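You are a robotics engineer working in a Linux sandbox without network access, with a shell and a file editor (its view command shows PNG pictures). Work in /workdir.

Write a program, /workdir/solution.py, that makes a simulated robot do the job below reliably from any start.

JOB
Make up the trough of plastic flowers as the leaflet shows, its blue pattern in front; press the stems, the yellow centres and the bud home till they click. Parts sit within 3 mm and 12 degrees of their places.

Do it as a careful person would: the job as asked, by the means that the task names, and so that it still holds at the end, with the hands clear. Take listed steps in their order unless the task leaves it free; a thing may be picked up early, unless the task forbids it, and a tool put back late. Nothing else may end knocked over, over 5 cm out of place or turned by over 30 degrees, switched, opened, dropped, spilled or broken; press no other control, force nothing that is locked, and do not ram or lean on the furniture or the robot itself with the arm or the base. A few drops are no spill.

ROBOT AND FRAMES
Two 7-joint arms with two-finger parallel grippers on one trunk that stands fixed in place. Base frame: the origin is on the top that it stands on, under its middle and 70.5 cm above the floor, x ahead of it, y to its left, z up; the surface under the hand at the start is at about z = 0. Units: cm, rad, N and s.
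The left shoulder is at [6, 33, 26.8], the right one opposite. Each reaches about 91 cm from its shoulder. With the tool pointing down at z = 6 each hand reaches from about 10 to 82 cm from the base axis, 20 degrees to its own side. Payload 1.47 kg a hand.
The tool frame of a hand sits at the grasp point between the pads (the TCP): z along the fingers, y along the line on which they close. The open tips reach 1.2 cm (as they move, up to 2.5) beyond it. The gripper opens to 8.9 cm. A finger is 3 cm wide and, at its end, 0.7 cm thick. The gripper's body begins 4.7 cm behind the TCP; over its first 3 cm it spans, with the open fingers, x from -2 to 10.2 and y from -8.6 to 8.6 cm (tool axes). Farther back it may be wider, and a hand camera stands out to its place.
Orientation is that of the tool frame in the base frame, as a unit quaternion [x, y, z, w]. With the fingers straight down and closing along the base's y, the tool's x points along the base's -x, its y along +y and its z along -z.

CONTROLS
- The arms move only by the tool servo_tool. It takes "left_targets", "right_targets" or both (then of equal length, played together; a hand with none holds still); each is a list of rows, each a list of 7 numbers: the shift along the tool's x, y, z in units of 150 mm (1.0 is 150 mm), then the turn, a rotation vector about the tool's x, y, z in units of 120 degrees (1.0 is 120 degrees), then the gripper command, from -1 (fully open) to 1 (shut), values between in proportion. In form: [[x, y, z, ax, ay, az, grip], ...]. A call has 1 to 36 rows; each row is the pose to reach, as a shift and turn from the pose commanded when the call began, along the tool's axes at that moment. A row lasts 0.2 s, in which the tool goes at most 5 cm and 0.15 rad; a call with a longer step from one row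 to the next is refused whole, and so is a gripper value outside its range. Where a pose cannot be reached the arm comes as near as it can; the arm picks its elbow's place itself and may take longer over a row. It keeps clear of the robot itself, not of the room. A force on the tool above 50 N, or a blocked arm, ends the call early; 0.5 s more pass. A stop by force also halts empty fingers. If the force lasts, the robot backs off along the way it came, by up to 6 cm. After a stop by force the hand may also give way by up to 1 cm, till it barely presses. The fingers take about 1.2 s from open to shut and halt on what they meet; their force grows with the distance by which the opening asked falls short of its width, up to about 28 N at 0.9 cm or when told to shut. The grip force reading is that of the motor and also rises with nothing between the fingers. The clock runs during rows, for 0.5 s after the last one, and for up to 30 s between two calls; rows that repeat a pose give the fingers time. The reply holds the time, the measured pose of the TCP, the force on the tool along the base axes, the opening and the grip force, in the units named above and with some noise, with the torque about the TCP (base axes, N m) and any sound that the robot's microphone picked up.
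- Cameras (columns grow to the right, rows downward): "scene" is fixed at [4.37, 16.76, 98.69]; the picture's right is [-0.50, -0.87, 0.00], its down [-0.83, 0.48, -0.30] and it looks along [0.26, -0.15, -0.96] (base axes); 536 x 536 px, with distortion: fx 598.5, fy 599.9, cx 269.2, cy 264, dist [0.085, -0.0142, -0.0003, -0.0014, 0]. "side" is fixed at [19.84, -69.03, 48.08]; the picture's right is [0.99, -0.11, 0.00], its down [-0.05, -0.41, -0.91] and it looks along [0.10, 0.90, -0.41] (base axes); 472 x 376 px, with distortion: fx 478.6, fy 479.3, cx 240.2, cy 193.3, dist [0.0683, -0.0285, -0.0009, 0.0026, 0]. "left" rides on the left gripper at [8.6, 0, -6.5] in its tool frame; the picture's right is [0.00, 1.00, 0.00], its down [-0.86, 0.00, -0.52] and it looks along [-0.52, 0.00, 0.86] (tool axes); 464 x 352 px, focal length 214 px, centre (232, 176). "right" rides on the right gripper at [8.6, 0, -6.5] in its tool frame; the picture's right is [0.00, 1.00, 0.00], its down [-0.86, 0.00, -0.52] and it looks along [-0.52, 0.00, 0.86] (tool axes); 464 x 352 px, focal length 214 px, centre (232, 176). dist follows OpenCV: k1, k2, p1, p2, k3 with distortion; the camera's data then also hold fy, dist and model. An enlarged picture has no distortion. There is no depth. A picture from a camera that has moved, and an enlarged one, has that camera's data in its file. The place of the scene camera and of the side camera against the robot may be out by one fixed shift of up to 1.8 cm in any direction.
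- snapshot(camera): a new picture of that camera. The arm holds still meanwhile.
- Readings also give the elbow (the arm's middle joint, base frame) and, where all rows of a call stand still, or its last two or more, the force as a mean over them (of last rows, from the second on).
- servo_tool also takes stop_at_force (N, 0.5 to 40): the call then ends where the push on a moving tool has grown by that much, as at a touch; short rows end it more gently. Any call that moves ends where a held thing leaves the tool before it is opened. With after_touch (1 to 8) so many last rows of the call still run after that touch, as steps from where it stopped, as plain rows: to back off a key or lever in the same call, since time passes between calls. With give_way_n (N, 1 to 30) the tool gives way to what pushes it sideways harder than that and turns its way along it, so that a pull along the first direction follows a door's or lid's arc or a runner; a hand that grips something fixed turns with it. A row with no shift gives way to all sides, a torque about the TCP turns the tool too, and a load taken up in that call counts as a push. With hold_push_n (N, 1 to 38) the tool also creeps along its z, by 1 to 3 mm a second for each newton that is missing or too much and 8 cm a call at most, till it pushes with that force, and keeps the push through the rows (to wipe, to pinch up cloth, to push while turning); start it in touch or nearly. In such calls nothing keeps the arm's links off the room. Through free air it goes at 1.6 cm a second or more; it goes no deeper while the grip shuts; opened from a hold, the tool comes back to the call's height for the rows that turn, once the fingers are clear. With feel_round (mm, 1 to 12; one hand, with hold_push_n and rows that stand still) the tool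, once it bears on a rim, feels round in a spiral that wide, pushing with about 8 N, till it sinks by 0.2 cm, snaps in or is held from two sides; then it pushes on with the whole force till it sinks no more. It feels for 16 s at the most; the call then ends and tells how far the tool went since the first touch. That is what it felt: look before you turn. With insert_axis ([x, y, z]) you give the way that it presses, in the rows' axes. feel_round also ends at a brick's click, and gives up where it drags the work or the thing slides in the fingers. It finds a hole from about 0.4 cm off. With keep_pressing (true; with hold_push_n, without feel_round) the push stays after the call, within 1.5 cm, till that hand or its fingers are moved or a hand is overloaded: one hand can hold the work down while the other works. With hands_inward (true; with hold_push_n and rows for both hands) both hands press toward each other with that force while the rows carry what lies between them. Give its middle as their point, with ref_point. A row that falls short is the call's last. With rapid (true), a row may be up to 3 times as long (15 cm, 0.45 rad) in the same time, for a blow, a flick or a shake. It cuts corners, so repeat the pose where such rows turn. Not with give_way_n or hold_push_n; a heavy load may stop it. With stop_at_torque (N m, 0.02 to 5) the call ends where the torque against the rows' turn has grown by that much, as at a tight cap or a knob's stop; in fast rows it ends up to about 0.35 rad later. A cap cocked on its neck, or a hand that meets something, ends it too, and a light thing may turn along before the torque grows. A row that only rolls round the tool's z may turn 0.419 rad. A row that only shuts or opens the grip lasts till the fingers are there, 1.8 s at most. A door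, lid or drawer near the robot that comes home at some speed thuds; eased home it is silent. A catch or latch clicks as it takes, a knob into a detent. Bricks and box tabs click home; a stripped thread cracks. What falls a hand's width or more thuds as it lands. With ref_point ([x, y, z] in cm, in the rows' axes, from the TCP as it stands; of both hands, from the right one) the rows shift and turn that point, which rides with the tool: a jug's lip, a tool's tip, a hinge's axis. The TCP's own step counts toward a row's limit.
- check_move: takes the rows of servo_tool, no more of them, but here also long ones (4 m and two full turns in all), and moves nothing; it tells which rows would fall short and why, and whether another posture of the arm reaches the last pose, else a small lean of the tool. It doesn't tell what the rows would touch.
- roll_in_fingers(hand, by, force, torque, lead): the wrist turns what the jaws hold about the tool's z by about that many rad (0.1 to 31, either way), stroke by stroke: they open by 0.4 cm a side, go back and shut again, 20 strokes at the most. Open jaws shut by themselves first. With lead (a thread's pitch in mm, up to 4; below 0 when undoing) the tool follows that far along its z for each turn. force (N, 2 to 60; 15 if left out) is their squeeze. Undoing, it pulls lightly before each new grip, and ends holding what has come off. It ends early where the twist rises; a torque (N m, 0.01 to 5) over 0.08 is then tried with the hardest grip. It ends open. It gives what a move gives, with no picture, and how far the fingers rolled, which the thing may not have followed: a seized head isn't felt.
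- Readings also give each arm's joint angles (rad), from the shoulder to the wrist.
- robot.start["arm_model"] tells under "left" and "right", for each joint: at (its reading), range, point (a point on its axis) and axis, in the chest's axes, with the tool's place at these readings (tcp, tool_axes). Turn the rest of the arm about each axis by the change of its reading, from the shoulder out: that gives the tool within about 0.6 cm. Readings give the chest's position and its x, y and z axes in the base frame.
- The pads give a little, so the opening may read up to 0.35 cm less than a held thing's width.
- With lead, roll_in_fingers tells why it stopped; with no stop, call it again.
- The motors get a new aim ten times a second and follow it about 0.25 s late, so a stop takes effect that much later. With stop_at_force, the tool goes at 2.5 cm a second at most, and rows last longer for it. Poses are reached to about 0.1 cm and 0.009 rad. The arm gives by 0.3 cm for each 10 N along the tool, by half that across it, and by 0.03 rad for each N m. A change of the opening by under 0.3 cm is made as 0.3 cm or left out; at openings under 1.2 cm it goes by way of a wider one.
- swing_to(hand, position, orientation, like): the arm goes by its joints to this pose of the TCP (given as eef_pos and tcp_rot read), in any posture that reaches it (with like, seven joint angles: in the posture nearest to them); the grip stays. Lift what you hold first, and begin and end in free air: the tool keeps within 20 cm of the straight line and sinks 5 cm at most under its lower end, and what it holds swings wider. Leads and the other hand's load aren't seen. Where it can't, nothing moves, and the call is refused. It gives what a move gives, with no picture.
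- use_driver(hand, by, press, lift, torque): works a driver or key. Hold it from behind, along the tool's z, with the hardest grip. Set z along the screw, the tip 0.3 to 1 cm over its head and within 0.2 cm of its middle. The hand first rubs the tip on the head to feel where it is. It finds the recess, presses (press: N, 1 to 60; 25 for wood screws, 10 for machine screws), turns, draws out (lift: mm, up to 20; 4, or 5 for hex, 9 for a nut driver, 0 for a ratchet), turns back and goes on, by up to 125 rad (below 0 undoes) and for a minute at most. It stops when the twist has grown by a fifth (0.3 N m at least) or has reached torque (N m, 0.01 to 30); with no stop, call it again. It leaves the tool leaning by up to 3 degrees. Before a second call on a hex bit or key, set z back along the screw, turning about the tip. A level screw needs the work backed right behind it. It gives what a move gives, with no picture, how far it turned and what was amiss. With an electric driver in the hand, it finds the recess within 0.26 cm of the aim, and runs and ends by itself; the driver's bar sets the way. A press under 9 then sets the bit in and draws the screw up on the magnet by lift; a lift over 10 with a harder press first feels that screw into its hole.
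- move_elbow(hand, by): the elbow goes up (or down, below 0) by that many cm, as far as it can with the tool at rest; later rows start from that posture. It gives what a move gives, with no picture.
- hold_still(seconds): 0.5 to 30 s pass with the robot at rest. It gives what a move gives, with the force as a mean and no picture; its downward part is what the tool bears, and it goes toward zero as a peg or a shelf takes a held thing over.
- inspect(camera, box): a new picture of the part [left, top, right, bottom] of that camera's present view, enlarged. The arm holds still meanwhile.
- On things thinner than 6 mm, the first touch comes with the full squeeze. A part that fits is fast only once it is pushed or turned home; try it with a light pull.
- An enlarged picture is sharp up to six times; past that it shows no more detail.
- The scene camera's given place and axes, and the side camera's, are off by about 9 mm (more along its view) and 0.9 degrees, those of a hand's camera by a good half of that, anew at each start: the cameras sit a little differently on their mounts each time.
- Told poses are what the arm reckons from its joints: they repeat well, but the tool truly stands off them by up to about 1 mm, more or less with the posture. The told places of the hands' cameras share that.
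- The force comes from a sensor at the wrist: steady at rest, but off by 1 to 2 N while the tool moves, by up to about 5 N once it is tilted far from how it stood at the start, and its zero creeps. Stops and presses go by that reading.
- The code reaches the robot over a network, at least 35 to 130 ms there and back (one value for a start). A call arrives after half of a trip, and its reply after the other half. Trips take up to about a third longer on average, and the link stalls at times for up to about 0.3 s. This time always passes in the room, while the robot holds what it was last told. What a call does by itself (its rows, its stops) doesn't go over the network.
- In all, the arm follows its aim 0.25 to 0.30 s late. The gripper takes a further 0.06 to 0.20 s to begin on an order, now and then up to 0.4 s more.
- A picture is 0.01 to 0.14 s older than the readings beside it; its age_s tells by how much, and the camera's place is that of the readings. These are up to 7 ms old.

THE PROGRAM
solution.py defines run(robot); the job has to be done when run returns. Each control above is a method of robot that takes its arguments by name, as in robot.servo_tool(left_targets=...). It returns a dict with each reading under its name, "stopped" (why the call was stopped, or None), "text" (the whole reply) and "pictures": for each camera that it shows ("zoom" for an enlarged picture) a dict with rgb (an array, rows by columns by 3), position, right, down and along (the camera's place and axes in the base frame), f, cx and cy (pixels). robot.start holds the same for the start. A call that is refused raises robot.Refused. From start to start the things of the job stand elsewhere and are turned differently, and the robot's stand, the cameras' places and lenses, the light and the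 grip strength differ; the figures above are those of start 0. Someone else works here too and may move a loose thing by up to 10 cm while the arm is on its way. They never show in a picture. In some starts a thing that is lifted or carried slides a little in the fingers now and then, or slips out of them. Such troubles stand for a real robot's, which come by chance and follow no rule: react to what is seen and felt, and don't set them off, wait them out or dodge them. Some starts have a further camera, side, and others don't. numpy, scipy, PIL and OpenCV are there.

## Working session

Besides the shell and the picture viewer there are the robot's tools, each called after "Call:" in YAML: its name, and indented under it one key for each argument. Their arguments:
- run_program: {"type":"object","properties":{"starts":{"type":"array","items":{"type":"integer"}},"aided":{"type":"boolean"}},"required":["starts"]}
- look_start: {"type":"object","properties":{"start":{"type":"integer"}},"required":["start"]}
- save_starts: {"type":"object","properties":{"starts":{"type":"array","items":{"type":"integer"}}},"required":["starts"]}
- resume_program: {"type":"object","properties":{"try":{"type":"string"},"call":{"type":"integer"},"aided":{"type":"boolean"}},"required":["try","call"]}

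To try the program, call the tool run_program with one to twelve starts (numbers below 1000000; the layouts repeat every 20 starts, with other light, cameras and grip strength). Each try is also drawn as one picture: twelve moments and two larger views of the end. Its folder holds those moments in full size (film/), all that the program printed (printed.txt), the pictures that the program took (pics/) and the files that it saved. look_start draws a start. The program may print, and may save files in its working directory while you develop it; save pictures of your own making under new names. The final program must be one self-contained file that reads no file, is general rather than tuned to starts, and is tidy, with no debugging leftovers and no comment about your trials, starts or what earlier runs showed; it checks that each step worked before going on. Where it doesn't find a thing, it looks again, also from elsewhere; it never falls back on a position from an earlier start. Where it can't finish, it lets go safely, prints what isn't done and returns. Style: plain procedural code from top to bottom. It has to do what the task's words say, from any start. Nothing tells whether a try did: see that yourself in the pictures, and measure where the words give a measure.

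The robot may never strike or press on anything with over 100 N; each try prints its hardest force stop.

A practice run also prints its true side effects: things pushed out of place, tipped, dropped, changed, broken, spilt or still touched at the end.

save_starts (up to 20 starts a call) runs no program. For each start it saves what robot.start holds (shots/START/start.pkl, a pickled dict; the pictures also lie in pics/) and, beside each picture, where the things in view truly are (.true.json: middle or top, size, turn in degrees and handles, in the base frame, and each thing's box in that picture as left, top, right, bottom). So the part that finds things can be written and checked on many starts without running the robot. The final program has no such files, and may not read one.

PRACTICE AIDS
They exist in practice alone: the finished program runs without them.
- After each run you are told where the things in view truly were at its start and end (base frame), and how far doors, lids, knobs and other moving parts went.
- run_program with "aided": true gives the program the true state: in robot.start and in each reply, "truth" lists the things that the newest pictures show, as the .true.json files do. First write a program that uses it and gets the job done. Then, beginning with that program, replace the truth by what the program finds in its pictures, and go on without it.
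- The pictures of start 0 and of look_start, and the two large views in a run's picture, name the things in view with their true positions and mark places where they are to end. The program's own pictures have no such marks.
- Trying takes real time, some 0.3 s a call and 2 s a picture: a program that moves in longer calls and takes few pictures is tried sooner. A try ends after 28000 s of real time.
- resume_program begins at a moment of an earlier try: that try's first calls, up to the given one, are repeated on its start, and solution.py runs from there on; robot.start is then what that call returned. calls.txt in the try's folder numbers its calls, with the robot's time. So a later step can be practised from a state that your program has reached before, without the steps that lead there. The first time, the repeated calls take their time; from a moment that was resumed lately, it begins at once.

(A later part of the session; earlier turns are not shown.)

```bash
cd /workdir; cat src/40_see.py src/50_survey.py
```

```text
# ---------------------------------------------------------------- seeing

LENS = frame([8.63, 0, -6.52]) @ turned('y', -31.15) @ turned('z', 90)
# Each colour is a stretch of (log red/green, log green/blue), from pale to deep.
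HUES = [('green', (-0.17, 0.20), (-0.80, 1.00)), ('green', (-0.30, 0.27), (-1.00, 0.78)),
        ('red', (0.55, 0.04), (1.50, -0.03)), ('pink', (0.27, -0.15), (1.30, -0.70)),
        ('orange', (0.33, 0.62), (0.85, 1.20)), ('yellow', (0.09, 0.72), (0.13, 1.60)),
        ('wood', (0.09, 0.20), (0.15, 0.42)), ('grey', (0.02, 0.00), (-0.08, 0.03)),
        ('room', (-0.20, 0.05), (-0.70, 0.22)), ('room', (-0.25, -0.08), (-1.40, -0.30))]
COLOURS = ('green', 'red', 'pink', 'orange', 'yellow')
WOOD = np.array([0.13, 0.28])


def chroma(rgb):
    logs = np.log(rgb + 10.)
    return logs[..., :2] - logs[..., 1:]


def colour_cast(rgb):
    """How far the board's colour in this picture lies from its usual one."""
    values = chroma(rgb[::3, ::3].astype(np.float32))[rgb[::3, ::3].max(2) > 50]
    middle = WOOD
    for _ in range(10):
        near = values[np.linalg.norm(values - middle, axis=1) < 0.13]
        if len(near) < 300:
            return np.zeros(2)
        middle = near.mean(0)
    return middle - WOOD


def likeness(view, colour):
    """For each pixel, from 0 to 1, how surely it has this colour."""
    if colour not in view['maps']:
        smooth = view['smooth']
        light = smooth.mean(2)
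        usual = np.percentile(light[::4, ::4], 70)
        if colour == 'dark':
            lead = (0.58 * usual - light) / (0.05 * usual + 1)
        else:
            glare = np.clip((smooth[..., :2].min(2, keepdims=True) - 220) / 26, 0, 1)
            values = (chroma(smooth) - view['cast'].astype(np.float32)) * (1 + glare * np.float32([0, 1.8]))
            own, other = np.full((2, *light.shape), 9, np.float32)
            for name, pale, deep in HUES:
                x, y = values[..., 0] - pale[0], values[..., 1] - pale[1]
                dx, dy = deep[0] - pale[0], deep[1] - pale[1]
                share = np.clip((x * dx + y * dy) / (dx * dx + dy * dy), 0, 1)
                nearest = own if name == colour else other
                np.minimum(nearest, np.hypot(x - share * dx, y - share * dy), out=nearest)
            lead = np.minimum((other - own) / 0.035, (smooth.max(2) - 14) / 3)
            if colour == 'yellow':
                lead = np.where(glare[..., 0] > 0, np.maximum(lead, 0), lead)
        view['maps'][colour] = (0.5 + 0.5 * np.tanh(lead / 2)).astype(np.float32)
    return view['maps'][colour]


def as_view(picture, hand=None):
    told = frame(picture['position'], np.array([picture['right'], picture['down'], picture['along']]).T)
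    if hand:
        axes = Rotation.from_matrix([tool(hand)[:3, :3], (told @ inv(LENS))[:3, :3]]).mean().as_matrix()
        told = frame(tool(hand)[:3, 3], axes) @ LENS
    return dict(hand=hand, told=told, f=picture['f'], centre=np.array([picture['cx'], picture['cy']]) - 0.5,
                size=np.array(picture['rgb'].shape[1::-1]), maps={}, dist=picture.get('dist', (0, 0)),
                smooth=cv2.GaussianBlur(picture['rgb'].astype(np.float32), (0, 0), 0.9),
                cast=ARMS[hand]['cast'] if hand else colour_cast(picture['rgb']),
                gap=opening(hand) if hand else None)


def view_from(hand, pose):
    """The whole view that the hand's camera would have with the tool at this pose."""
    return dict(ARMS[hand]['view'], told=pose @ LENS, gap=opening(hand))


def look(hand, points=None, margin=1.0):
    """A new view from the hand's camera, enlarged to these points and a margin round them."""
    if not NOW['settled']:
        order('hold_still', seconds=0.5)
    if points is None:
        return as_view(order('snapshot', camera=hand)['pictures'][hand], hand)
    whole = view_from(hand, tool(hand))
    spots, depth = pixels(whole, points)
    spare = (margin * whole['f'] / depth)[:, None]
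    low, high = np.clip((spots - spare).min(0), 0, whole['size']), np.clip((spots + spare).max(0), 0, whole['size'])
    half = whole['size'] * np.clip(((high - low) / whole['size']).max(), 1 / 6, 0.99) / 2
    middle = np.clip((low + high) / 2, half, whole['size'] - half)
    box = np.round(np.r_[middle - half, middle + half]).astype(int).tolist()
    return as_view(order('inspect', camera=hand, box=box)['pictures']['zoom'], hand)


def eye(view):
    """The camera's true pose, from the told one and its measured seat on the hand."""
    return view['told'] @ ARMS[view['hand']]['mount'] if view['hand'] else view['told']


def tool_in(view):
    return view['told'] @ inv(LENS)


def in_tool(view):
    """The same view with the tool frame as its world, for what rides with the hand."""
    return dict(view, told=LENS)


def pixels(view, points):
    """Where points fall in a view, and their depth."""
    seen = carry(inv(eye(view)), points)
    depth = np.maximum(seen[..., 2], 0.5)
    flat = seen[..., :2] / depth[..., None]
    square = np.minimum((flat ** 2).sum(-1, keepdims=True), 2)
    return flat * (1 + view['dist'][0] * square + view['dist'][1] * square ** 2) * view['f'] + view['centre'], depth


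def within(view, spots, border=0):
    return ((spots > border) & (spots < view['size'] - 1 - border)).all(-1)


def sample(image, spots):
    return cv2.remap(image, np.clip(spots, -9, 9999).astype(np.float32), None, cv2.INTER_LINEAR)


def silhouette(view, form, pose, scale=1.0):
    spots = (pixels(view, carry(pose, form['points']))[0] + 0.5) * scale - 0.5
    mask = np.zeros((view['size'][::-1] * scale).astype(int), np.uint8)
    for corners in np.round(np.clip(spots, -2e4, 2e4) * 8).astype(np.int32)[form['faces']]:
        cv2.fillConvexPoly(mask, corners, 1, shift=3)
    return mask


def outline(view, form, pose, count=200):
    """Points of a shape that lie on its outline in a view, and the outward directions there."""
    spots = pixels(view, carry(pose, form['points']))[0]
    a, b, c = spots[form['faces']].transpose(1, 0, 2)
    facing = (b - a)[:, 0] * (c - a)[:, 1] > (b - a)[:, 1] * (c - a)[:, 0]
    one, two = form['beside'].T
    edges = form['edges'][(facing[one] != facing[two]) | (one == two)]
    lines = spots[edges[:, 1]] - spots[edges[:, 0]]
    ends = np.r_[0, np.cumsum(np.minimum(np.linalg.norm(lines, axis=1), 3000))]
    marks = np.arange(0.5, ends[-1], 2.5)
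    k = np.searchsorted(ends, marks) - 1
    share = ((marks - ends[k]) / (ends[k + 1] - ends[k]))[:, None]
    points = form['points'][edges[k, 0]] * (1 - share) + form['points'][edges[k, 1]] * share
    spots, across = pixels(view, carry(pose, points))[0], unit(lines[k] @ [[0, 1], [-1, 0]])
    keep = np.flatnonzero(within(view, spots, 7))
    mask = silhouette(view, form, pose)
    left, right = (mask[tuple(np.round(spots[keep] + s * across[keep]).astype(int).T[::-1])].astype(int) for s in (-2, 2))
    across[keep] *= (left - right)[:, None]
    keep = keep[left != right]
    keep = keep[np.linspace(0, len(keep) - 1, min(count, len(keep))).astype(int)]
    return points[keep], across[keep], edges[k[keep]], share[keep]


def finger_zones(gap):
    tip, y = tip_reach(gap), gap / 2
    zones = [(frame([0, 0, -12]), (3, 5.3, 7.7))]
    for side in (1, -1):
        zones += [(frame([0, side * (y + 0.35), tip - 2.05]), (1.56, 0.41, 2.11)),
                  (frame([0, side * (y + 1.0), tip - 2.4]), (0.81, 0.36, 1.76)),
                  (frame([0, side * (y + 2.2), tip - 7]), (2.15, 2.1, 3.15))]
    return zones


def in_sight(view, points, others=(), zones=(), fingers=True):
    """Which points the camera sees past its own fingers, the points of other things and zones."""
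    spots, depth = pixels(view, points)
    free = within(view, spots, 1)
    if 'blind' in view:
        free[free] = view['blind'][tuple(spots[free].round().astype(int).T[::-1])] == 0
    if fingers and view['hand']:
        zones = [*zones, *((tool_in(view) @ pose, half) for pose, half in finger_zones(view['gap']))]
    for pose, half in zones:
        origin = carry(inv(pose), eye(view)[:3, 3])
        rays = carry(inv(pose), points) - origin + 1e-9
        a, b = (-np.array(half) - origin) / rays, (half - origin) / rays
        enter, leave = np.minimum(a, b).max(-1), np.maximum(a, b).min(-1)
        free &= ~((enter < leave) & (enter < 1) & (leave > 0))
    if len(others) and free.any():
        cell = 0.15 * view['f'] / np.median(depth[free])
        near, theirs = pixels(view, others)
        shown = within(view, near, -cell)
        nearest = np.full((view['size'] / cell).astype(int) + 4, 999, np.float32)
        np.minimum.at(nearest, tuple((near[shown] / cell + 1).astype(int).T), theirs[shown])
        nearest = cv2.erode(nearest, np.ones((3, 3)))
        free[free] = nearest[tuple((spots[free] / cell + 1).astype(int).T)] > depth[free] - 0.2
    return free


def blind_to(view, things):
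    """The same view without the places where these things are, be they in front or behind."""
    blind = np.zeros(view['size'][::-1], np.uint8)
    for thing in things:
        form = SHAPES[thing['kind']]
        spot, depth = pixels(view, carry(thing['pose'], form['middle']))
        if depth > 3 and within(view, spot, -2 * form['radius'] * view['f'] / depth):
            width = 2 * int(0.22 * view['f'] / depth + 1.5) + 1
            blind |= cv2.dilate(silhouette(view, form, thing['pose']), np.ones((width, width)))
    return dict(view, blind=blind)


def find_edges(view, colour, spots, across, reach):
    """How far out from each spot the colour ends, in pixels, and whether it plainly does."""
    steps = np.arange(-reach - 5, reach + 6)
    line = spots[:, None] + steps[:, None] * across[:, None]
    aside = across[:, None] @ [[0, 1], [-1, 0]]
    shade = sum(sample(view['smooth'], line + s * aside) for s in (-1, 0, 1)) / 3
    slope = np.linalg.norm(np.gradient(np.sqrt(shade + 20), axis=1), axis=2)
    alike = ndimage.uniform_filter1d(sample(likeness(view, colour), line), 3, axis=1)
    drop = alike[:, 1:-9] - alike[:, 9:-1]
    if colour == 'green':
        vivid = ndimage.uniform_filter1d(np.linalg.norm(chroma(shade), axis=2), 3, axis=1)
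        drop = np.maximum(drop, alike[:, 1:-9] * (vivid[:, 1:-9] - vivid[:, 9:-1]))
    peak = (slope[:, 5:-5] >= slope[:, 4:-6]) & (slope[:, 5:-5] >= slope[:, 6:-4])
    score = peak * np.sqrt(slope[:, 5:-5]) * (drop > 0.3) * drop * within(view, line[:, 5:-5], 5) / (1 + (steps[5:-5] / reach) ** 2)
    rows, best = np.arange(len(spots)), score.argmax(1)
    before, at, after = (slope[rows, best + 5 + s] for s in (-1, 0, 1))
    return best - reach + np.clip((after - before) / (2 * (2 * at - before - after) + 1e-6), -0.5, 0.5), score.max(1) > 0


def nudged(pose, change):
    return pose @ frame(change[:3], Rotation.from_rotvec(change[3:]).as_matrix())


def fit(form, colour, pose, views, others=(), doubt=(1, 1, 1, 20, 20, 20), reaches=(0.7, 0.5, 0.3, 0.2, 0.12, 0.08),
        fingers=True, pivot=None):
    """Move a shape till its outline lies on the edges of its colour in all the views.

    doubt is how far off the given pose may be along and about the axes of the pivot, a frame
    on the shape. Returns the pose and the share of the visible outline that was found.
    """
    pivot = frame(form['middle']) if pivot is None else pivot
    start, change, drift = pose @ pivot, np.zeros(6), np.zeros((len(views), 2))
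    prior = 1 / np.r_[doubt[:3], np.radians(doubt[3:]), [0.025] * drift.size] ** 2
    found = 0.
    for reach in reaches:
        placed = nudged(start, change)
        rows, gaps, weights, good, total = [], [], [], 0, 0
        for k, view in enumerate(views):
            points, across = outline(view, form, placed @ inv(pivot))[:2]
            points = carry(inv(pivot), points)
            free = in_sight(view, carry(placed, points), others, fingers=fingers)
            points, across = points[free], across[free]
            if len(points) < 8:
                continue
            spots, depth = pixels(view, carry(placed, points))
            size = depth / view['f']
            gap, plain = find_edges(view, colour, spots + drift[k] / size[:, None], across, int(np.clip(reach / size.mean(), 2, 70)))
            row = np.zeros((len(points), len(prior)))
            for j, step in enumerate(np.eye(6) * 1e-4):
                row[:, j] = ((pixels(view, carry(nudged(start, change + step), points))[0] - spots) * across).sum(1) * size / 1e-4
            row[:, 6 + 2 * k:8 + 2 * k] = across
            rows.append(row[plain])
            gaps.append((gap * size)[plain])
            weights.append(np.full(plain.sum(), 40 / max(len(points), 60) / (0.012 + 0.2 * size.mean()) ** 2))
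            good += (plain & (abs(gap) * size < 0.04 + size)).sum()
            total += len(points)
        if not total or sum(map(len, gaps)) < 8:
            return pose, 0.
        rows, gaps, weights = np.vstack(rows), np.concatenate(gaps), np.concatenate(weights)
        step, state = np.zeros(len(prior)), np.r_[change, drift.ravel()]
        for width in reach * np.array([0.6, 0.4, 0.25, 0.2]):
            trust = weights / (1 + ((gaps - rows @ step) / width) ** 2) ** 2
            step = np.linalg.solve(rows.T * trust @ rows + np.diag(prior), rows.T * trust @ gaps - prior * state)
        change, drift, found = change + step[:6], drift + step[6:].reshape(-1, 2), good / total
    return nudged(start, change) @ inv(pivot), found


# ---------------------------------------------------------------- finding the bench and the trough

def level_grid(middle, half, step, height):
    x, y = np.meshgrid(*(m + step * np.arange(-round(h / step), round(h / step) + 1) for m, h in zip(middle, half)), indexing='ij')
    return np.stack([x, y, np.full(x.shape, float(height))], -1)


def votes(view, colour, grid, others=(), zones=()):
    """For each point of a grid: 1 where the view shows the colour, -1 where not, 0 where hidden."""
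    return (2 * sample(likeness(view, colour), pixels(view, grid)[0]) - 1) * in_sight(view, grid, others, zones)


def best_match(grid, layers, reach, yaws):
    """The level pose at which patterns, functions of x and y, best match their maps of votes."""
    step = grid[1, 0, 0] - grid[0, 0, 0]
    patch = level_grid((0, 0), (reach, reach), step, 0)
    best = (-np.inf, None)
    for yaw in yaws:
        x, y, _ = np.moveaxis(carry(turned('z', -yaw), patch), -1, 0)
        score = sum(cv2.filter2D(found.astype(np.float32), -1, pattern(x, y).astype(np.float32), borderType=cv2.BORDER_CONSTANT)
                    for found, pattern in layers) * step ** 2
        if score.max() > best[0]:
            best = score.max(), frame(grid.reshape(-1, 3)[score.argmax()]) @ turned('z', yaw)
    return best


def find_bench(views):
    """The bench frame, from the wooden board's outline."""
    grid = level_grid((38, 10), (40, 65), 0.7, BOARD_TOP)
    wood = sum(votes(view, 'wood', grid) + 0.5 * sum(votes(view, colour, grid) + in_sight(view, grid) for colour in COLOURS)
               for view in views)

    def board(x, y):
        out = np.maximum(abs(x - 3) - 14.5, abs(y) - 27)
        return np.where(out < 0, np.where(out > -3, 1, 0.3), np.where(out < 3, -1, 0))

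    score, pose = best_match(grid, [(np.clip(wood, -1, 1), board)], 37, range(-20, 21, 2))
    if score < 350:
        raise Trouble('the board was not found')
    return shifted(pose, -BOARD_TOP * UP)


def find_trough(views, others=()):
    """The trough's pose to about half a centimetre, from its rim and the rings round its holes."""
    grid = level_grid(NOW['bench'][:2, 3], (28, 36), 0.25, BOARD_TOP + SOIL)
    zones = on_bench(FURNITURE)
    wood = sum(votes(view, 'wood', grid + 0.3 * UP, others, zones) for view in views) / len(views)
    dark = sum(votes(view, 'dark', grid, others, zones) for view in views) / len(views)

    def rim(x, y):
        out = np.maximum(abs(x) - 10.58, abs(y) - 3.92)
        return np.where(abs(out) < 0.22, -1.0, 0) + np.where((out < -0.5) & (out > -1.4), 0.5, 0)

    def rings(x, y):
        near = np.min([np.hypot(x - a, y - b) for a, b, _ in HOLES], axis=0)
        return np.where(near < 0.7, 2.0, 0) - np.where((near > 1) & (near < 1.4), 1.0, 0)

    score, pose = best_match(grid, [(wood, rim), (dark, rings)], 12, range(0, 360, 3))
    return shifted(pose, -SOIL * UP), score


def ring_spots(view, trough):
    """For each empty hole that the view shows, its number and its place in the picture."""
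    radius = np.linalg.norm(level_grid((0, 0), (1.1, 1.1), 0.02, 0), axis=2)
    pattern = np.interp(radius, [0.48, 0.56, 0.6, 0.66, 0.76, 0.84], [0.3, 0.75, 0.75, 0.45, 0.45, 1]).astype(np.float32)
    found = []
    for k, hole in enumerate(carry(trough, HOLES)):
        grid = level_grid(hole[:2], (2.6, 2.6), 0.02, hole[2])
        light = sample(view['smooth'].mean(2), pixels(view, grid)[0])
        light = np.clip(light, 0.3 * np.median(light), 1.15 * np.median(light))
        score = cv2.matchTemplate(light, pattern, cv2.TM_CCOEFF_NORMED)
        middle = grid[55:-55, 55:-55].reshape(-1, 3)[score.argmax()]
        if score.max() > 0.85 and in_sight(view, level_grid(middle[:2], (1, 1), 1, hole[2])).all():
            found.append((k, pixels(view, middle)[0]))
    return found


def measure_mount(hand, ring_views, finger_views):
    """Find how the camera truly sits on the hand; returns the trough's pose as this hand sees it.

    The rings, seen from places that differ by shifts alone, tell how the camera is turned;
    its own finger pads tell how it is shifted.
    """
    arm = ARMS[hand]
    guess = find_trough(ring_views)[0]
    seen = [(view, k, spot) for view in ring_views for k, spot in ring_spots(view, guess)]
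    if len(seen) < 8:
        raise Trouble('the holes of the trough were not found')
    shift = np.zeros(3)

    def misses(x):
        arm['mount'] = nudged(frame(shift), np.r_[0, 0, 0, x[:3]])
        trough = nudged(guess, x[3:])
        return np.r_[np.ravel([(pixels(view, carry(trough, HOLES[k]))[0] - spot) / view['f'] * 3000 for view, k, spot in seen]),
                     x[:3] / 0.01, x[6:8] / 0.003]

    least_squares(misses, np.zeros(9), loss='cauchy')
    brightest = dict(in_tool(finger_views[0]), smooth=np.max([view['smooth'] for view in finger_views], axis=0), maps={})
    form = pads(brightest['gap'])
    pose, share = max((fit(form, 'dark', frame(depth * LENS[:3, 2]), [brightest], doubt=(2, 2, 2, 0.01, 0.01, 0.01),
                           reaches=(reach, reach, 0.5, 0.4, 0.3, 0.2, 0.1, 0.06), fingers=False)
                       for depth in np.linspace(-2.1, 2.1, 7) for reach in (0.6, 1.3)), key=lambda result: result[1])
    if share < 0.5:
        raise Trouble(f'the {hand} camera does not make out its fingers')
    shift = -pose[:3, 3] @ LENS[:3, :3]
    solved = least_squares(misses, np.zeros(9), loss='cauchy').x
    misses(solved)
    return nudged(guess, solved[3:])


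def lookout(hand, x, y, height=38.):
    """The tool pose from which the camera looks down on this place of the bench."""
    axes = downward(205 if hand == 'left' else 170, 18)
    return shifted(axes, carry(NOW['bench'], [x, y, height]) - carry(axes, LENS[:3, 3]))


def half_of_bench(hand, x):
    """Corners of the patch that a hand's camera searches from the lookouts at this x."""
    y = 15 if hand == 'left' else -15
    return carry(NOW['bench'], [[x + a, y + b, 0] for a in (-13, 15) for b in (-18, 18)])


def go_to_lookouts(hand):
    """Bring the hand to the first of four lookouts over its half of the bench, and list them."""
    side = 1 if hand == 'left' else -1
    for aside in (0, 6, 12, 18):
        places = [(x, side * (y + aside)) for x, y in ((-9, 2), (-9, 15), (7, 15), (7, 2))]
        goals = best_postures(hand, [lookout(hand, x, y) for x, y in places], surroundings(hand, all_but()))[0]
        if len(goals):
            swing(hand, goals)
            return places
    raise Trouble(f'the {hand} hand cannot get over the bench')


def get_ready():
    """Find the bench, lift the hands clear, and measure each camera's seat while looking round."""
    start = NOW['read']
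    read_arms(start)
    for hand in HANDS:
        ARMS[hand]['cast'] = colour_cast(start['pictures'][hand]['rgb'])
        ARMS[hand]['view'] = as_view(start['pictures'][hand], hand)
    NOW['bench'] = find_bench([as_view(start['pictures']['scene'])] + [ARMS[hand]['view'] for hand in HANDS])
    NOW['unknown'] = [(frame([3, 0, 0]), (18, 27, 10)), (frame([13.5, 0, 0]), (5, 14, 22))]
    for hand, place in zip(HANDS, ([22, 52, 55], [28, -38, 42])):
        slide(hand, (50 - tool(hand)[2, 3]) * UP, pace=2)
        ARMS[hand]['park'] = best_postures(hand, [shifted(downward(150), place)], surroundings(hand, []))[0][0]
    views, wholes = [], []
    for hand, other in (('right', 'left'), ('left', 'right')):
        park(other)
        places = go_to_lookouts(hand)
        order('hold_still', seconds=0.5)
        picture = order('snapshot', camera=hand)['pictures'][hand]
        ARMS[hand]['cast'] = colour_cast(picture['rgb'])
        wholes.append(as_view(picture, hand))
        NOW['bench'] = find_bench(wholes)
        trough = find_trough(wholes)[0]
        set_gap(hand, 5)
        ring_views, finger_views = [], []
        for x, y in places:
            glide(hand, lookout(hand, x, y))
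            views.append(look(hand, half_of_bench(hand, x), 0))
            ring_views.append(look(hand, carry(trough, HOLES), 4))
            finger_views.append(look(hand, carry(tool(hand), [[1.5, 3.5, 2.4], [1.5, -3.5, 2.4], [-1.5, 0, 2.4]]), 0.8))
        trough = measure_mount(hand, ring_views, finger_views)
    board = fit(SHAPES['board'], 'wood', NOW['bench'], views + wholes, doubt=(2, 2, 0.01, 0.01, 0.01, 3), reaches=(2, 1.5, 1, 0.6, 0.4))[0]
    NOW.update(bench=board, unknown=[])
    THINGS.append(dict(kind='trough', colour='grey', pose=frame([*trough[:2, 3], BOARD_TOP]) @ turned('z', heading(trough))))
    find_rods(views + wholes)
    place_rack()
    find_parts(views)
```

```bash
cd /workdir; cat src/55_find.py src/60_plan.py
```

```text
# ---------------------------------------------------------------- finding the parts

PARTS = ([(kind, 'green') for kind in RODS + ('leaf', 'calyx') * 3] + [('centre', 'yellow')] * 3
         + [(kind, colour) for kind in ('large', 'small') for colour in ('red', 'pink', 'orange')])
TOPS = dict(rack=(2, 9.5, 3), trough=(10.75, 4.1, SOIL))


def ground(points, inset=0.25):
    """Height of the table, the board, the rack or the soil under each point."""
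    tops = on_bench([BOARD]) + [(thing['pose'], TOPS[thing['kind']]) for thing in all_but() if thing['kind'] in TOPS]
    height = np.zeros(points.shape[:-1])
    for pose, (x, y, z) in tops:
        height = np.maximum(height, (abs(carry(inv(pose), points)[..., :2]) < [x - inset, y - inset]).all(-1) * (pose[2, 3] + z))
    return height


def resting(kind, pose):
    cloud = carry(pose, SHAPES[kind]['cloud'])
    return shifted(pose, (ground(cloud) - cloud[:, 2]).max() * UP)


def middle_of(thing):
    return carry(thing['pose'], SHAPES[thing['kind']]['middle'])


def attitudes(kind, upright):
    """Ways in which a part may lie, as rotations."""
    period = SHAPES[kind]['period']
    slopes = [90] if kind in RODS else [0] if upright else [0, 18, 36, 54, 72, 90, 108, 126, 144, 162, 180]
    step = 4 if kind in RODS else 20
    angles = [(turn, slope, spin - turn * (period != ROUND)) for slope in slopes
              for turn in np.linspace(0, 360, max(1, round(360 / step * np.sin(np.radians(slope)))), endpoint=False)
              for spin in np.linspace(0, period, round(period / 15), endpoint=False)]
    return Rotation.from_euler('ZYZ', angles, degrees=True).as_matrix()


def likely_poses(kind, colour, place, views, others, axes, count):
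    """Of these attitudes, resting near the place, the few whose silhouettes best cover the colour."""
    form, cell = SHAPES[kind], 0.2
    reach = 0.7 * form['radius'] + 0.3
    shifts = level_grid((0, 0), (reach, reach), max(cell, reach / 14), 0).reshape(-1, 3)
    clouds = np.einsum('hij,nj->hni', axes, form['cloud'] - form['middle']) + [*place[:2], 0]
    heights = (ground(clouds[:, ::3], 0.6) - clouds[:, ::3, 2]).max(1)
    clouds[..., 2] += heights[:, None]
    middle = np.r_[place[:2], np.median(heights)]
    inner, outer = int((form['radius'] + 0.8) / cell), int(1.45 * reach / cell) + 1
    score = np.zeros((len(axes), len(shifts)), np.float32)
    for view in views:
        lens = eye(view)[:3, 3]
        sight, span = unit(middle - lens), np.linalg.norm(middle - lens)
        across = unit(np.cross(sight, eye(view)[:3, 0]))
        plane = np.array([across, np.cross(sight, across)])
        grid = middle + level_grid((0, 0), [(inner + outer) * cell] * 2, cell, 0)[..., :2] @ plane
        windows = np.lib.stride_tricks.sliding_window_view(votes(view, colour, grid, others), [2 * inner + 1] * 2)
        windows = windows[tuple(np.round(shifts @ plane.T / cell).astype(int).T + outer)].reshape(len(shifts), -1)
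        cells = (clouds - lens) @ plane.T * (span / cell / ((clouds - lens) @ sight))[..., None]
        cells = np.clip(np.round(cells).astype(int) + inner, 1, 2 * inner - 1)
        masks = np.zeros((len(axes), 2 * inner + 1, 2 * inner + 1), np.uint8)
        masks[np.arange(len(axes))[:, None], cells[..., 0], cells[..., 1]] = 1
        masks = cv2.morphologyEx(masks.reshape(-1, 2 * inner + 1), cv2.MORPH_CLOSE, np.ones((2, 2)), anchor=(0, 0))
        score += masks.reshape(len(axes), -1).astype(np.float32) @ windows.T.astype(np.float32)
    chosen = []
    for k in np.argsort(-score.max(1)):
        if all(axes[k, :, 2] @ axes[j, :, 2] < 0.87 for j in chosen):
            chosen.append(k)
        if len(chosen) == count:
            break
    return [frame(np.r_[place[:2], heights[k]] + shifts[score[k].argmax()], axes[k]) @ frame(-form['middle']) for k in chosen]


def settled(kind, colour, pose, views, others):
    """Fit a loose part, and keep it to what it rests on; returns its pose and how well it fits."""
    form = SHAPES[kind]
    pose, share = fit(form, colour, pose, views, others, doubt=(0.5, 0.5, 0.5, 15, 15, 15), reaches=(0.5, 0.4, 0.3, 0.2, 0.12))
    middle = carry(pose, form['middle'])
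    if form['period'] == ROUND:
        pose = frame(middle) @ turned('z', np.degrees(np.arctan2(pose[1, 2], pose[0, 2]))) @ turned('y', tilt(pose)) @ frame(-form['middle'])
    flat = frame(middle) @ turned('z', heading(pose)) @ frame(-form['middle'])
    if tilt(pose) < 9 and abs(resting(kind, flat)[2, 3] - flat[2, 3]) < 0.4:
        level, found = fit(form, colour, resting(kind, flat), views, others, doubt=(0.5, 0.5, 0.02, 0.5, 0.5, 15), reaches=(0.3, 0.2, 0.12))
        if found > share - 0.08:
            return level, found + 0.04
    hover = pose[2, 3] - resting(kind, pose)[2, 3]
    return shifted(pose, -hover * UP * (abs(hover) < 0.25)), share - 0.25 * np.clip(abs(hover) - 0.25, 0, 1)


def without(views, colour, *ignored):
    """The views made blind to known things of this colour, and the points of all that may hide a part."""
    things = all_but(*ignored) + [ARMS[hand]['load'] for hand in HANDS if ARMS[hand]['load'] is not None]
    things = [thing for thing in things if not any(thing is other for other in ignored)]
    return [blind_to(view, [thing for thing in things if thing['colour'] == colour]) for view in views], points_of(things)


def identify(kinds, colour, place, views, others):
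    """Which of these kinds lies near the place, how, and how well that fits."""
    near = level_grid(place[:2], (2, 2), 0.5, place[2])
    seen = [in_sight(view, near, others).mean() * (view['f'] / pixels(view, place)[1]) ** 0.3 for view in views]
    views = [views[k] for k in np.argsort(seen)[::-1][:4] if seen[k] > 0.5 * max(seen)]
    others = others[np.linalg.norm(others[:, :2] - place[:2], axis=1) < 6 + others[:, 2]]
    best = (None, None, 0.)
    for upright in (True, False):
        for kind in kinds:
            if upright and kind in RODS + ('centre',):
                continue
            for guess in likely_poses(kind, colour, place, views[:3], others, attitudes(kind, upright), 5):
                best = max(best, (kind, *settled(kind, colour, guess, views, others)), key=lambda result: result[2])
        if best[2] > 0.85 and tilt(best[1]) < 2:
            break
    return best


def missing():
    wanted = list(PARTS)
    for thing in THINGS:
        if (thing['kind'], thing['colour']) in wanted:
            wanted.remove((thing['kind'], thing['colour']))
    return wanted


def find_parts(views):
    """Search the views for the parts whose places are not known, and add them to the things."""
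    grid = level_grid(NOW['bench'][:2, 3], (26, 38), 0.25, 0)
    grid[..., 2] = ground(grid) + 0.9
    free = np.min([np.linalg.norm(grid[..., :2] - ARMS[hand]['shoulder'][:2], axis=2) for hand in HANDS], axis=0) > 7
    for colour in COLOURS:
        if not any(own == colour for _, own in missing()):
            continue
        blind, others = without(views, colour)
        ballots = np.array([votes(view, colour, grid, others, on_bench(FURNITURE)) for view in blind])
        vivid = [np.linalg.norm(chroma(sample(view['smooth'], pixels(view, grid)[0])), axis=2) for view in blind]
        share = (np.maximum(ballots, 0) * np.clip(1.5 * np.array(vivid), 0, 1)).sum(0) / (abs(ballots).sum(0) + 0.5)
        share = ndimage.gaussian_filter(share * free, 2)
        for _ in range(24):
            kinds = sorted({kind for kind, own in missing() if own == colour})
            if not kinds or share.max() < 0.2:
                break
            place = peak = grid.reshape(-1, 3)[share.argmax()]
            for _ in range(4):
                weights = share ** 2 * (np.linalg.norm(grid[..., :2] - place[:2], axis=2) < 2.5)
                place = np.tensordot(weights, grid, 2) / weights.sum()
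            kind, pose, found = identify(kinds, colour, place, blind, others)
            spent = np.array([place, peak])
            if found > 0.55:
                THINGS.append(dict(kind=kind, colour=colour, pose=pose, share=found))
                spent = np.vstack([spent, points_of(THINGS[-1:])[:-1]])
                blind, others = without(views, colour)
            share[cKDTree(spent[:, :2]).query(grid[..., :2], distance_upper_bound=1.3)[0] < 1.3] = 0


def find_rods(views):
    """Search for missing stems, and the bud, where they stand upright; tell them by their outlines and heights."""
    kinds = [kind for kind, _ in missing() if kind in RODS]
    blind, others = without(views, 'green')
    grid = level_grid(carry(NOW['bench'], [3, 0, 0])[:2], (16, 28), 0.2, 0)
    score = ndimage.gaussian_filter(sum(votes(view, 'green', grid + z * UP, others) for view in blind for z in range(5, 13)), 1)
    heights, fits, scores = np.arange(8, 20, 0.25), [], []
    while len(fits) < len(kinds) and score.max() > 12:
        place = grid.reshape(-1, 3)[score.argmax()] + BOARD_TOP * UP
        score[np.linalg.norm(grid - place, axis=2) < 3] = 0
        green = sum(votes(view, 'green', place + heights[None, :, None] * UP, others)[0] for view in blind)
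        fits.append([fit(SHAPES[kind], 'green', frame(place), blind, others, doubt=(0.3, 0.3, 0.03, 0.5, 0.5, 0.01), reaches=(0.4, 0.3, 0.2))
                     for kind in kinds])
        scores.append([share + green[heights < (14.2 if kind == 'bud' else SHAPES[kind]['height'])].sum() / 300
                       for kind, (_, share) in zip(kinds, fits[-1])])
    for slot, k in zip(*linear_sum_assignment(np.reshape(scores, (len(fits), len(kinds))), maximize=True)):
        if fits[slot][k][1] > 0.3:
            THINGS.append(dict(kind=kinds[k], colour='green', pose=fits[slot][k][0]))


def place_rack():
    """The rack lies along the row in which the stems and the bud stand at the start."""
    places = np.array([thing['pose'][:3, 3] for thing in THINGS if thing['kind'] in RODS])
    if len(places) < len(RODS):
        raise Trouble('the stems were not all found in their rack')
    along = np.linalg.svd(places - places.mean(0))[2][0]
    THINGS.append(dict(kind='rack', colour='wood', pose=frame([*places.mean(0)[:2], BOARD_TOP]) @ turned('z', np.degrees(np.arctan2(-along[0], along[1])))))


# ---------------------------------------------------------------- choosing a hold

# Per kind: the height at which it is held; half the width and half the height of the patch
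# that the pads are to cover there; the sides from which the hand grips it squarely; and how
# far above its seat it may be let go where the fingers have no room.
GRIPS = dict(short=(7.0, 0.5, 1.0, [0], 0), medium=(10.0, 0.5, 1.0, [0], 0), long=(13.0, 0.5, 1.0, [0], 0),
             bud=(16.7, 0.5, 0.5, [0], 1.5), leaf=(1.2, 1.25, 0.25, [0], 3.0), calyx=(1.0, 1.1, 0.25, [18, 54], 0.3),
             large=(1.9, 0.8, 0.5, [0, 30], 0.3), small=(1.55, 0.9, 0.35, [18, 54], 0.9), centre=(1.35, 0.4, 0.35, [0], 0.6))
CLICKING = RODS + ('centre',)
SOFT = ('leaf', 'large', 'small')
IN_THE_CLEAR = 1.5
LET_GO = 0.45


def centred(kind, grasp):
    """The part's pose in the tool frame once the pads have shut on it, and its width between them."""
    cloud = carry(grasp, SHAPES[kind]['cloud'])
    between = cloud[(abs(cloud[:, 0]) < 1.5) & (abs(cloud[:, 2] - 0.45) < 2), 1]
    if not len(between):
        raise Trouble(f'the {kind} is not between the fingers')
    return shifted(grasp, [0, -(between.max() + between.min()) / 2, 0]), np.ptp(between)


def hand_attitudes(kind, rough):
    """Spin, lean and roll of the hand against the part, and their cost. Rough ones only serve to shift a part."""
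    square = GRIPS[kind][3]
    if not rough:
        return [(spin, lean, 0, abs(lean) / 30) for spin, lean in product(square, range(-90, 91, 15))]
    spins = [(spin + off, abs(off) / 6) for spin in square for off in ([0] if kind in CLICKING else [0, -12, 12])]
    spins += [(-24, 4), (24, 4), (90, 6), (75, 7), (105, 7)] * (kind == 'leaf')
    leans = [*range(-180, 180, 15), -22, -8, 8, 22] if kind not in CLICKING else range(-135, 136, 15)
    return [(spin, lean, roll, cost + abs(roll) / 5)
            for (spin, cost), lean, roll in product(spins, leans, [0] if kind in CLICKING else [0, -15, 15])]


@cache
def holds(kind, rough):
    """Ways to hold a part, best first: its pose in the tool frame, its width there and the opening that goes round it."""
    height, wide, high = GRIPS[kind][:3]
    part, found = cKDTree(SHAPES[kind]['cloud']), []
    for spin, lean, roll, cost in hand_attitudes(kind, rough):
        pose = inv(downward(spin, lean, roll)) @ frame([0, 0, -height])
        width = centred(kind, shifted(pose, 1.5 * UP))[1]
        c, s = abs(np.cos(np.radians(lean))), abs(np.sin(np.radians(lean)))
        for (size, spare, play), side in product(((1, 0.5, 1.2), (1, 0.05, 1.2), (0.7, 0.05, 0.9), (0.35, 0.05, 0.7)), (0, 1, -1)):
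            across, along = size * (wide * c + high * s), size * (wide * s + high * c) + width / 2 * abs(np.radians(roll))
            if side and (across > 1.2 or not lean):
                continue
            grasp, reached = centred(kind, shifted(pose, [side * (1.5 - across), 0, tip_reach(width) - along - spare]))
            balls = hand_balls(round(reached + play, 1))
            if reached + play < WIDEST and (part.query(carry(inv(grasp), balls[:, :3]))[0] - balls[:, 3]).min() > 0.15:
                found.append(dict(kind=kind, grasp=grasp, width=reached, open=reached + play,
                                  cost=cost + 8 * (1 - size) + 0.4 * abs(side) + 0.6 * (spare < 0.1)))
    return sorted(found, key=lambda hold: hold['cost'])


def stances(hold, poses, costs, gap, around):
    """The tool poses that go with these poses of the part and leave the hand room, cheapest first, with their costs."""
    tools = np.array(poses) @ inv(hold['grasp'])
    keep = (tools[:, 2, 2] < 0.1) & (abs(tools[:, 2, 1]) < 0.45)
    if not keep.any():
        return []
    shut = hand_balls(round(hold['width'] - 0.3, 1))
    room = hand_room(tools[keep], np.vstack([hand_balls(round(gap, 1)), shut[shut[:, 2] > 1.5]]), around, 0.8)
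    costs = (costs + 3 * abs(tools[:, 2, 1]))[keep] + 5 * (0.8 - room) ** 2
    return [(costs[k], tools[keep][k]) for k in np.argsort(costs) if room[k] > 0.1]


@cache
def twin_turns(kind):
    """The turns about its bore that leave a part looking the same."""
    return np.array([turned('z', spin) for spin in range(0, 360, SHAPES[kind]['period'])])


def taking_stances(hold, pose, around):
    return stances(hold, pose @ twin_turns(hold['kind']), 0, hold['open'], around)


def seating_stances(hold, goal, around, drop):
    """Stances at which the part is in its seat, or at most drop above it."""
    found, poses = [], goal @ twin_turns(hold['kind'])
    for rise in np.linspace(0, drop, 7 if drop else 1):
        found += stances(hold, frame(rise * UP) @ poses, 3 * rise / (drop + 0.3), hold['width'] + LET_GO, around)
    return sorted(found, key=lambda stance: stance[0])


def free_spots(thing):
    """Two level places with room all round, where a part can be put down and taken anew."""
    size = SHAPES[thing['kind']]['radius']
    grid = carry(NOW['bench'], level_grid((1, 0), (13, 24), 1, 0).reshape(-1, 3))
    rim = ground(grid[:, None] + (size + 1) * np.array([[1, 0, 0], [-1, 0, 0], [0, 1, 0], [0, -1, 0]]))
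    grid[:, 2] = rim[:, 0]
    around = surroundings('left', all_but(thing), parked=True)
    flat = cKDTree(points_of(all_but(thing))[:-1, :2]).query(grid[:, :2])[0] - size
    overhead = room_at(grid[:, None] + 14 * UP, np.zeros(1), around, around['robot'][around['others']:], 13)
    score = np.where((np.ptp(rim, axis=1) < 0.1) & (flat > 0.5), np.minimum(flat, 4) + overhead / 2, -99)
    first = score.argmax()
    return grid[[first, (score - 99 * (np.linalg.norm(grid - grid[first], axis=1) < 12)).argmax()]]


def resting_stances(hold, spots, around):
    """Stances at which the part touches down on one of the spots, as nearly upright as the hold allows."""
    kind, form = hold['kind'], SHAPES[hold['kind']]
    hinge = unit(hold['grasp'][1, :3] * [1, 1, 0])
    poses, costs = [], []
    for slope in range(-90, 91, 15):
        lying = abs(slope) == 90
        if kind in RODS and not lying or kind == 'centre' and abs(slope) > 30 and not lying:
            continue
        pose = frame(axes=Rotation.from_rotvec(np.radians(slope) * hinge).as_matrix()) @ frame(-form['middle'])
        if -0.45 < (pose @ inv(hold['grasp']))[2, 2]:
            continue
        pose = shifted(pose, -carry(pose, form['points'])[:, 2].min() * UP)
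        poses += [frame(spot) @ turn @ pose for spot in spots for turn in twin_turns('centre')[::2]]
        costs += [abs(slope) / (8 if kind == 'centre' else 4)] * (len(poses) - len(costs))
    return stances(hold, poses, np.array(costs), hold['open'], around) if poses else []


def way_out(pose, balls, load, around, aslant):
    """Poses by which the hand gets from this one into the clear, with its load or leaving it behind; none if it cannot."""
    left_behind = cKDTree(carry(pose, load[:, :3]))

    def rooms(shifts):
        poses = pose + np.array([frame(by) - np.eye(4) for by in shifts])
        past = (left_behind.query(carry(pose, balls[:, :3]) + shifts[:, None], distance_upper_bound=6)[0] - balls[:, 3]).min(1)
        own, carried = hand_room(poses, balls, around, 1.6), hand_room(poses, load, around, 1.6)
        return np.where(past > -0.05, own, -1), carried, np.min([own, carried, past], axis=0) >= IN_THE_CLEAR

    for top in (9, 26):
        own, carried, free = rooms(np.arange(top)[:, None] * UP)
        if free.any():
            break
    k = free.argmax()
    best = (own[1:k + 1].min(), [shifted(pose, k * UP)]) if k else (0.1, [])
    if best[1] and best[0] > np.clip(own[0] - 0.1, 0.1, 0.4):
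        return best[1]
    best = max(best, (0.1, []), key=lambda way: way[0])
    knees = [k for k in (1, 3, 6) if aslant and own[:k + 1].min() > 0.1 and carried[k] > 0.3]
    for knee, x, y in product(knees, (0, -0.3, 0.3, -0.7, 0.7), (0, -0.3, 0.3, -0.7, 0.7)):
        path = knee * UP + np.arange(1, 15)[:, None] * unit(np.array([x, y, 1]))
        if best[0] < min(0.5, own[1:knee + 1].min() - 0.05) and np.min(rooms(path[1::4])[:2]) > best[0]:
            aside, loaded, free = rooms(path)
            k = free.argmax()
            worst = min(own[1:knee + 1].min(), aside[:k + 1].min(), loaded[:k + 1].min())
            if free.any() and worst > best[0]:
                best = worst, [shifted(pose, knee * UP), shifted(pose, path[k])]
    return best[1]


def best_stance(hand, hold, options, around, known, limit=np.inf, aslant=False):
    """Of these stances the one that suits the arm best: its cost, and the poses from it out into the clear."""
    best = (limit, [])
    for cost, pose in options:
        if cost + 1 >= best[0]:
            break
        key = hand, *np.round(pose[:3, :3] * 8).astype(int).ravel(), *np.round(pose[:3, 3] / 3).astype(int)
        if key not in known:
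            known[key] = min([99, *best_postures(hand, [shifted(pose, 5 * UP), pose], around)[1]]) + NOW['chance'].uniform(0, NOW['whim'])
        if cost + known[key] < min(best[0] - 0.5, 99):
            way = way_out(pose, hand_balls(round(hold['width'] + LET_GO, 1)), load_balls(hold, hold['grasp']), around, aslant)
            if way and len(best_postures(hand, [*way[::-1], pose], around)[0]):
                best = cost + known[key], [pose, *way]
            else:
                known[key] += 4 if known[key] < 12 else 99
    return best


def plan_move(thing, goal, rough=False, near=None):
    """The best hand, hold and way in by which the thing can be brought to the goal; with no goal, to a free spot."""
    arounds = {hand: surroundings(hand, all_but(thing), parked=True) for hand in HANDS}
    around = dict(arounds['left'], robot=arounds['left']['robot'][arounds['left']['others']:])
    spots = free_spots(thing) if goal is None else None
    best, known = dict(cost=np.inf), {}
    for hold in holds(thing['kind'], rough):
        if hold['cost'] + 4 >= best['cost']:
            break
        takes = taking_stances(hold, thing['pose'], around)
        if near:
            takes = sorted(((cost + min(apart(pose, tool(near))[1] / 10, 4), pose) for cost, pose in takes), key=lambda stance: stance[0])
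        puts = None
        for hand in HANDS:
            base = hold['cost'] + (4 if near else 1) * is_parked(hand)
            first, way = best_stance(hand, hold, takes, arounds[hand], known, best['cost'] - base - 1.5, aslant=True)
            if not way:
                continue
            if puts is None:
                puts = resting_stances(hold, spots, around) if goal is None else seating_stances(hold, goal, around, GRIPS[hold['kind']][4])
            second, put = best_stance(hand, hold, puts, arounds[hand], known, best['cost'] - base - first)
            if put:
                best = dict(cost=base + first + second, hand=hand, hold=hold, way=way, put=put, goal=goal)
    return best


def choose_plan(thing, goal, near=None):
    """Straight to the goal where that can be done; else, and for a centre on its side, by way of a free spot."""
    routes = [(goal, False), (None, False), (None, True)]
    if thing['kind'] == 'centre' and tilt(thing['pose']) > 30:
        routes = routes[1:] + routes[:1]
    for target, rough in routes:
        plan = plan_move(thing, target, rough, near)
        if 'hand' in plan:
            return plan
    raise Trouble(f"there is no hold for the {thing['colour']} {thing['kind']}")
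```

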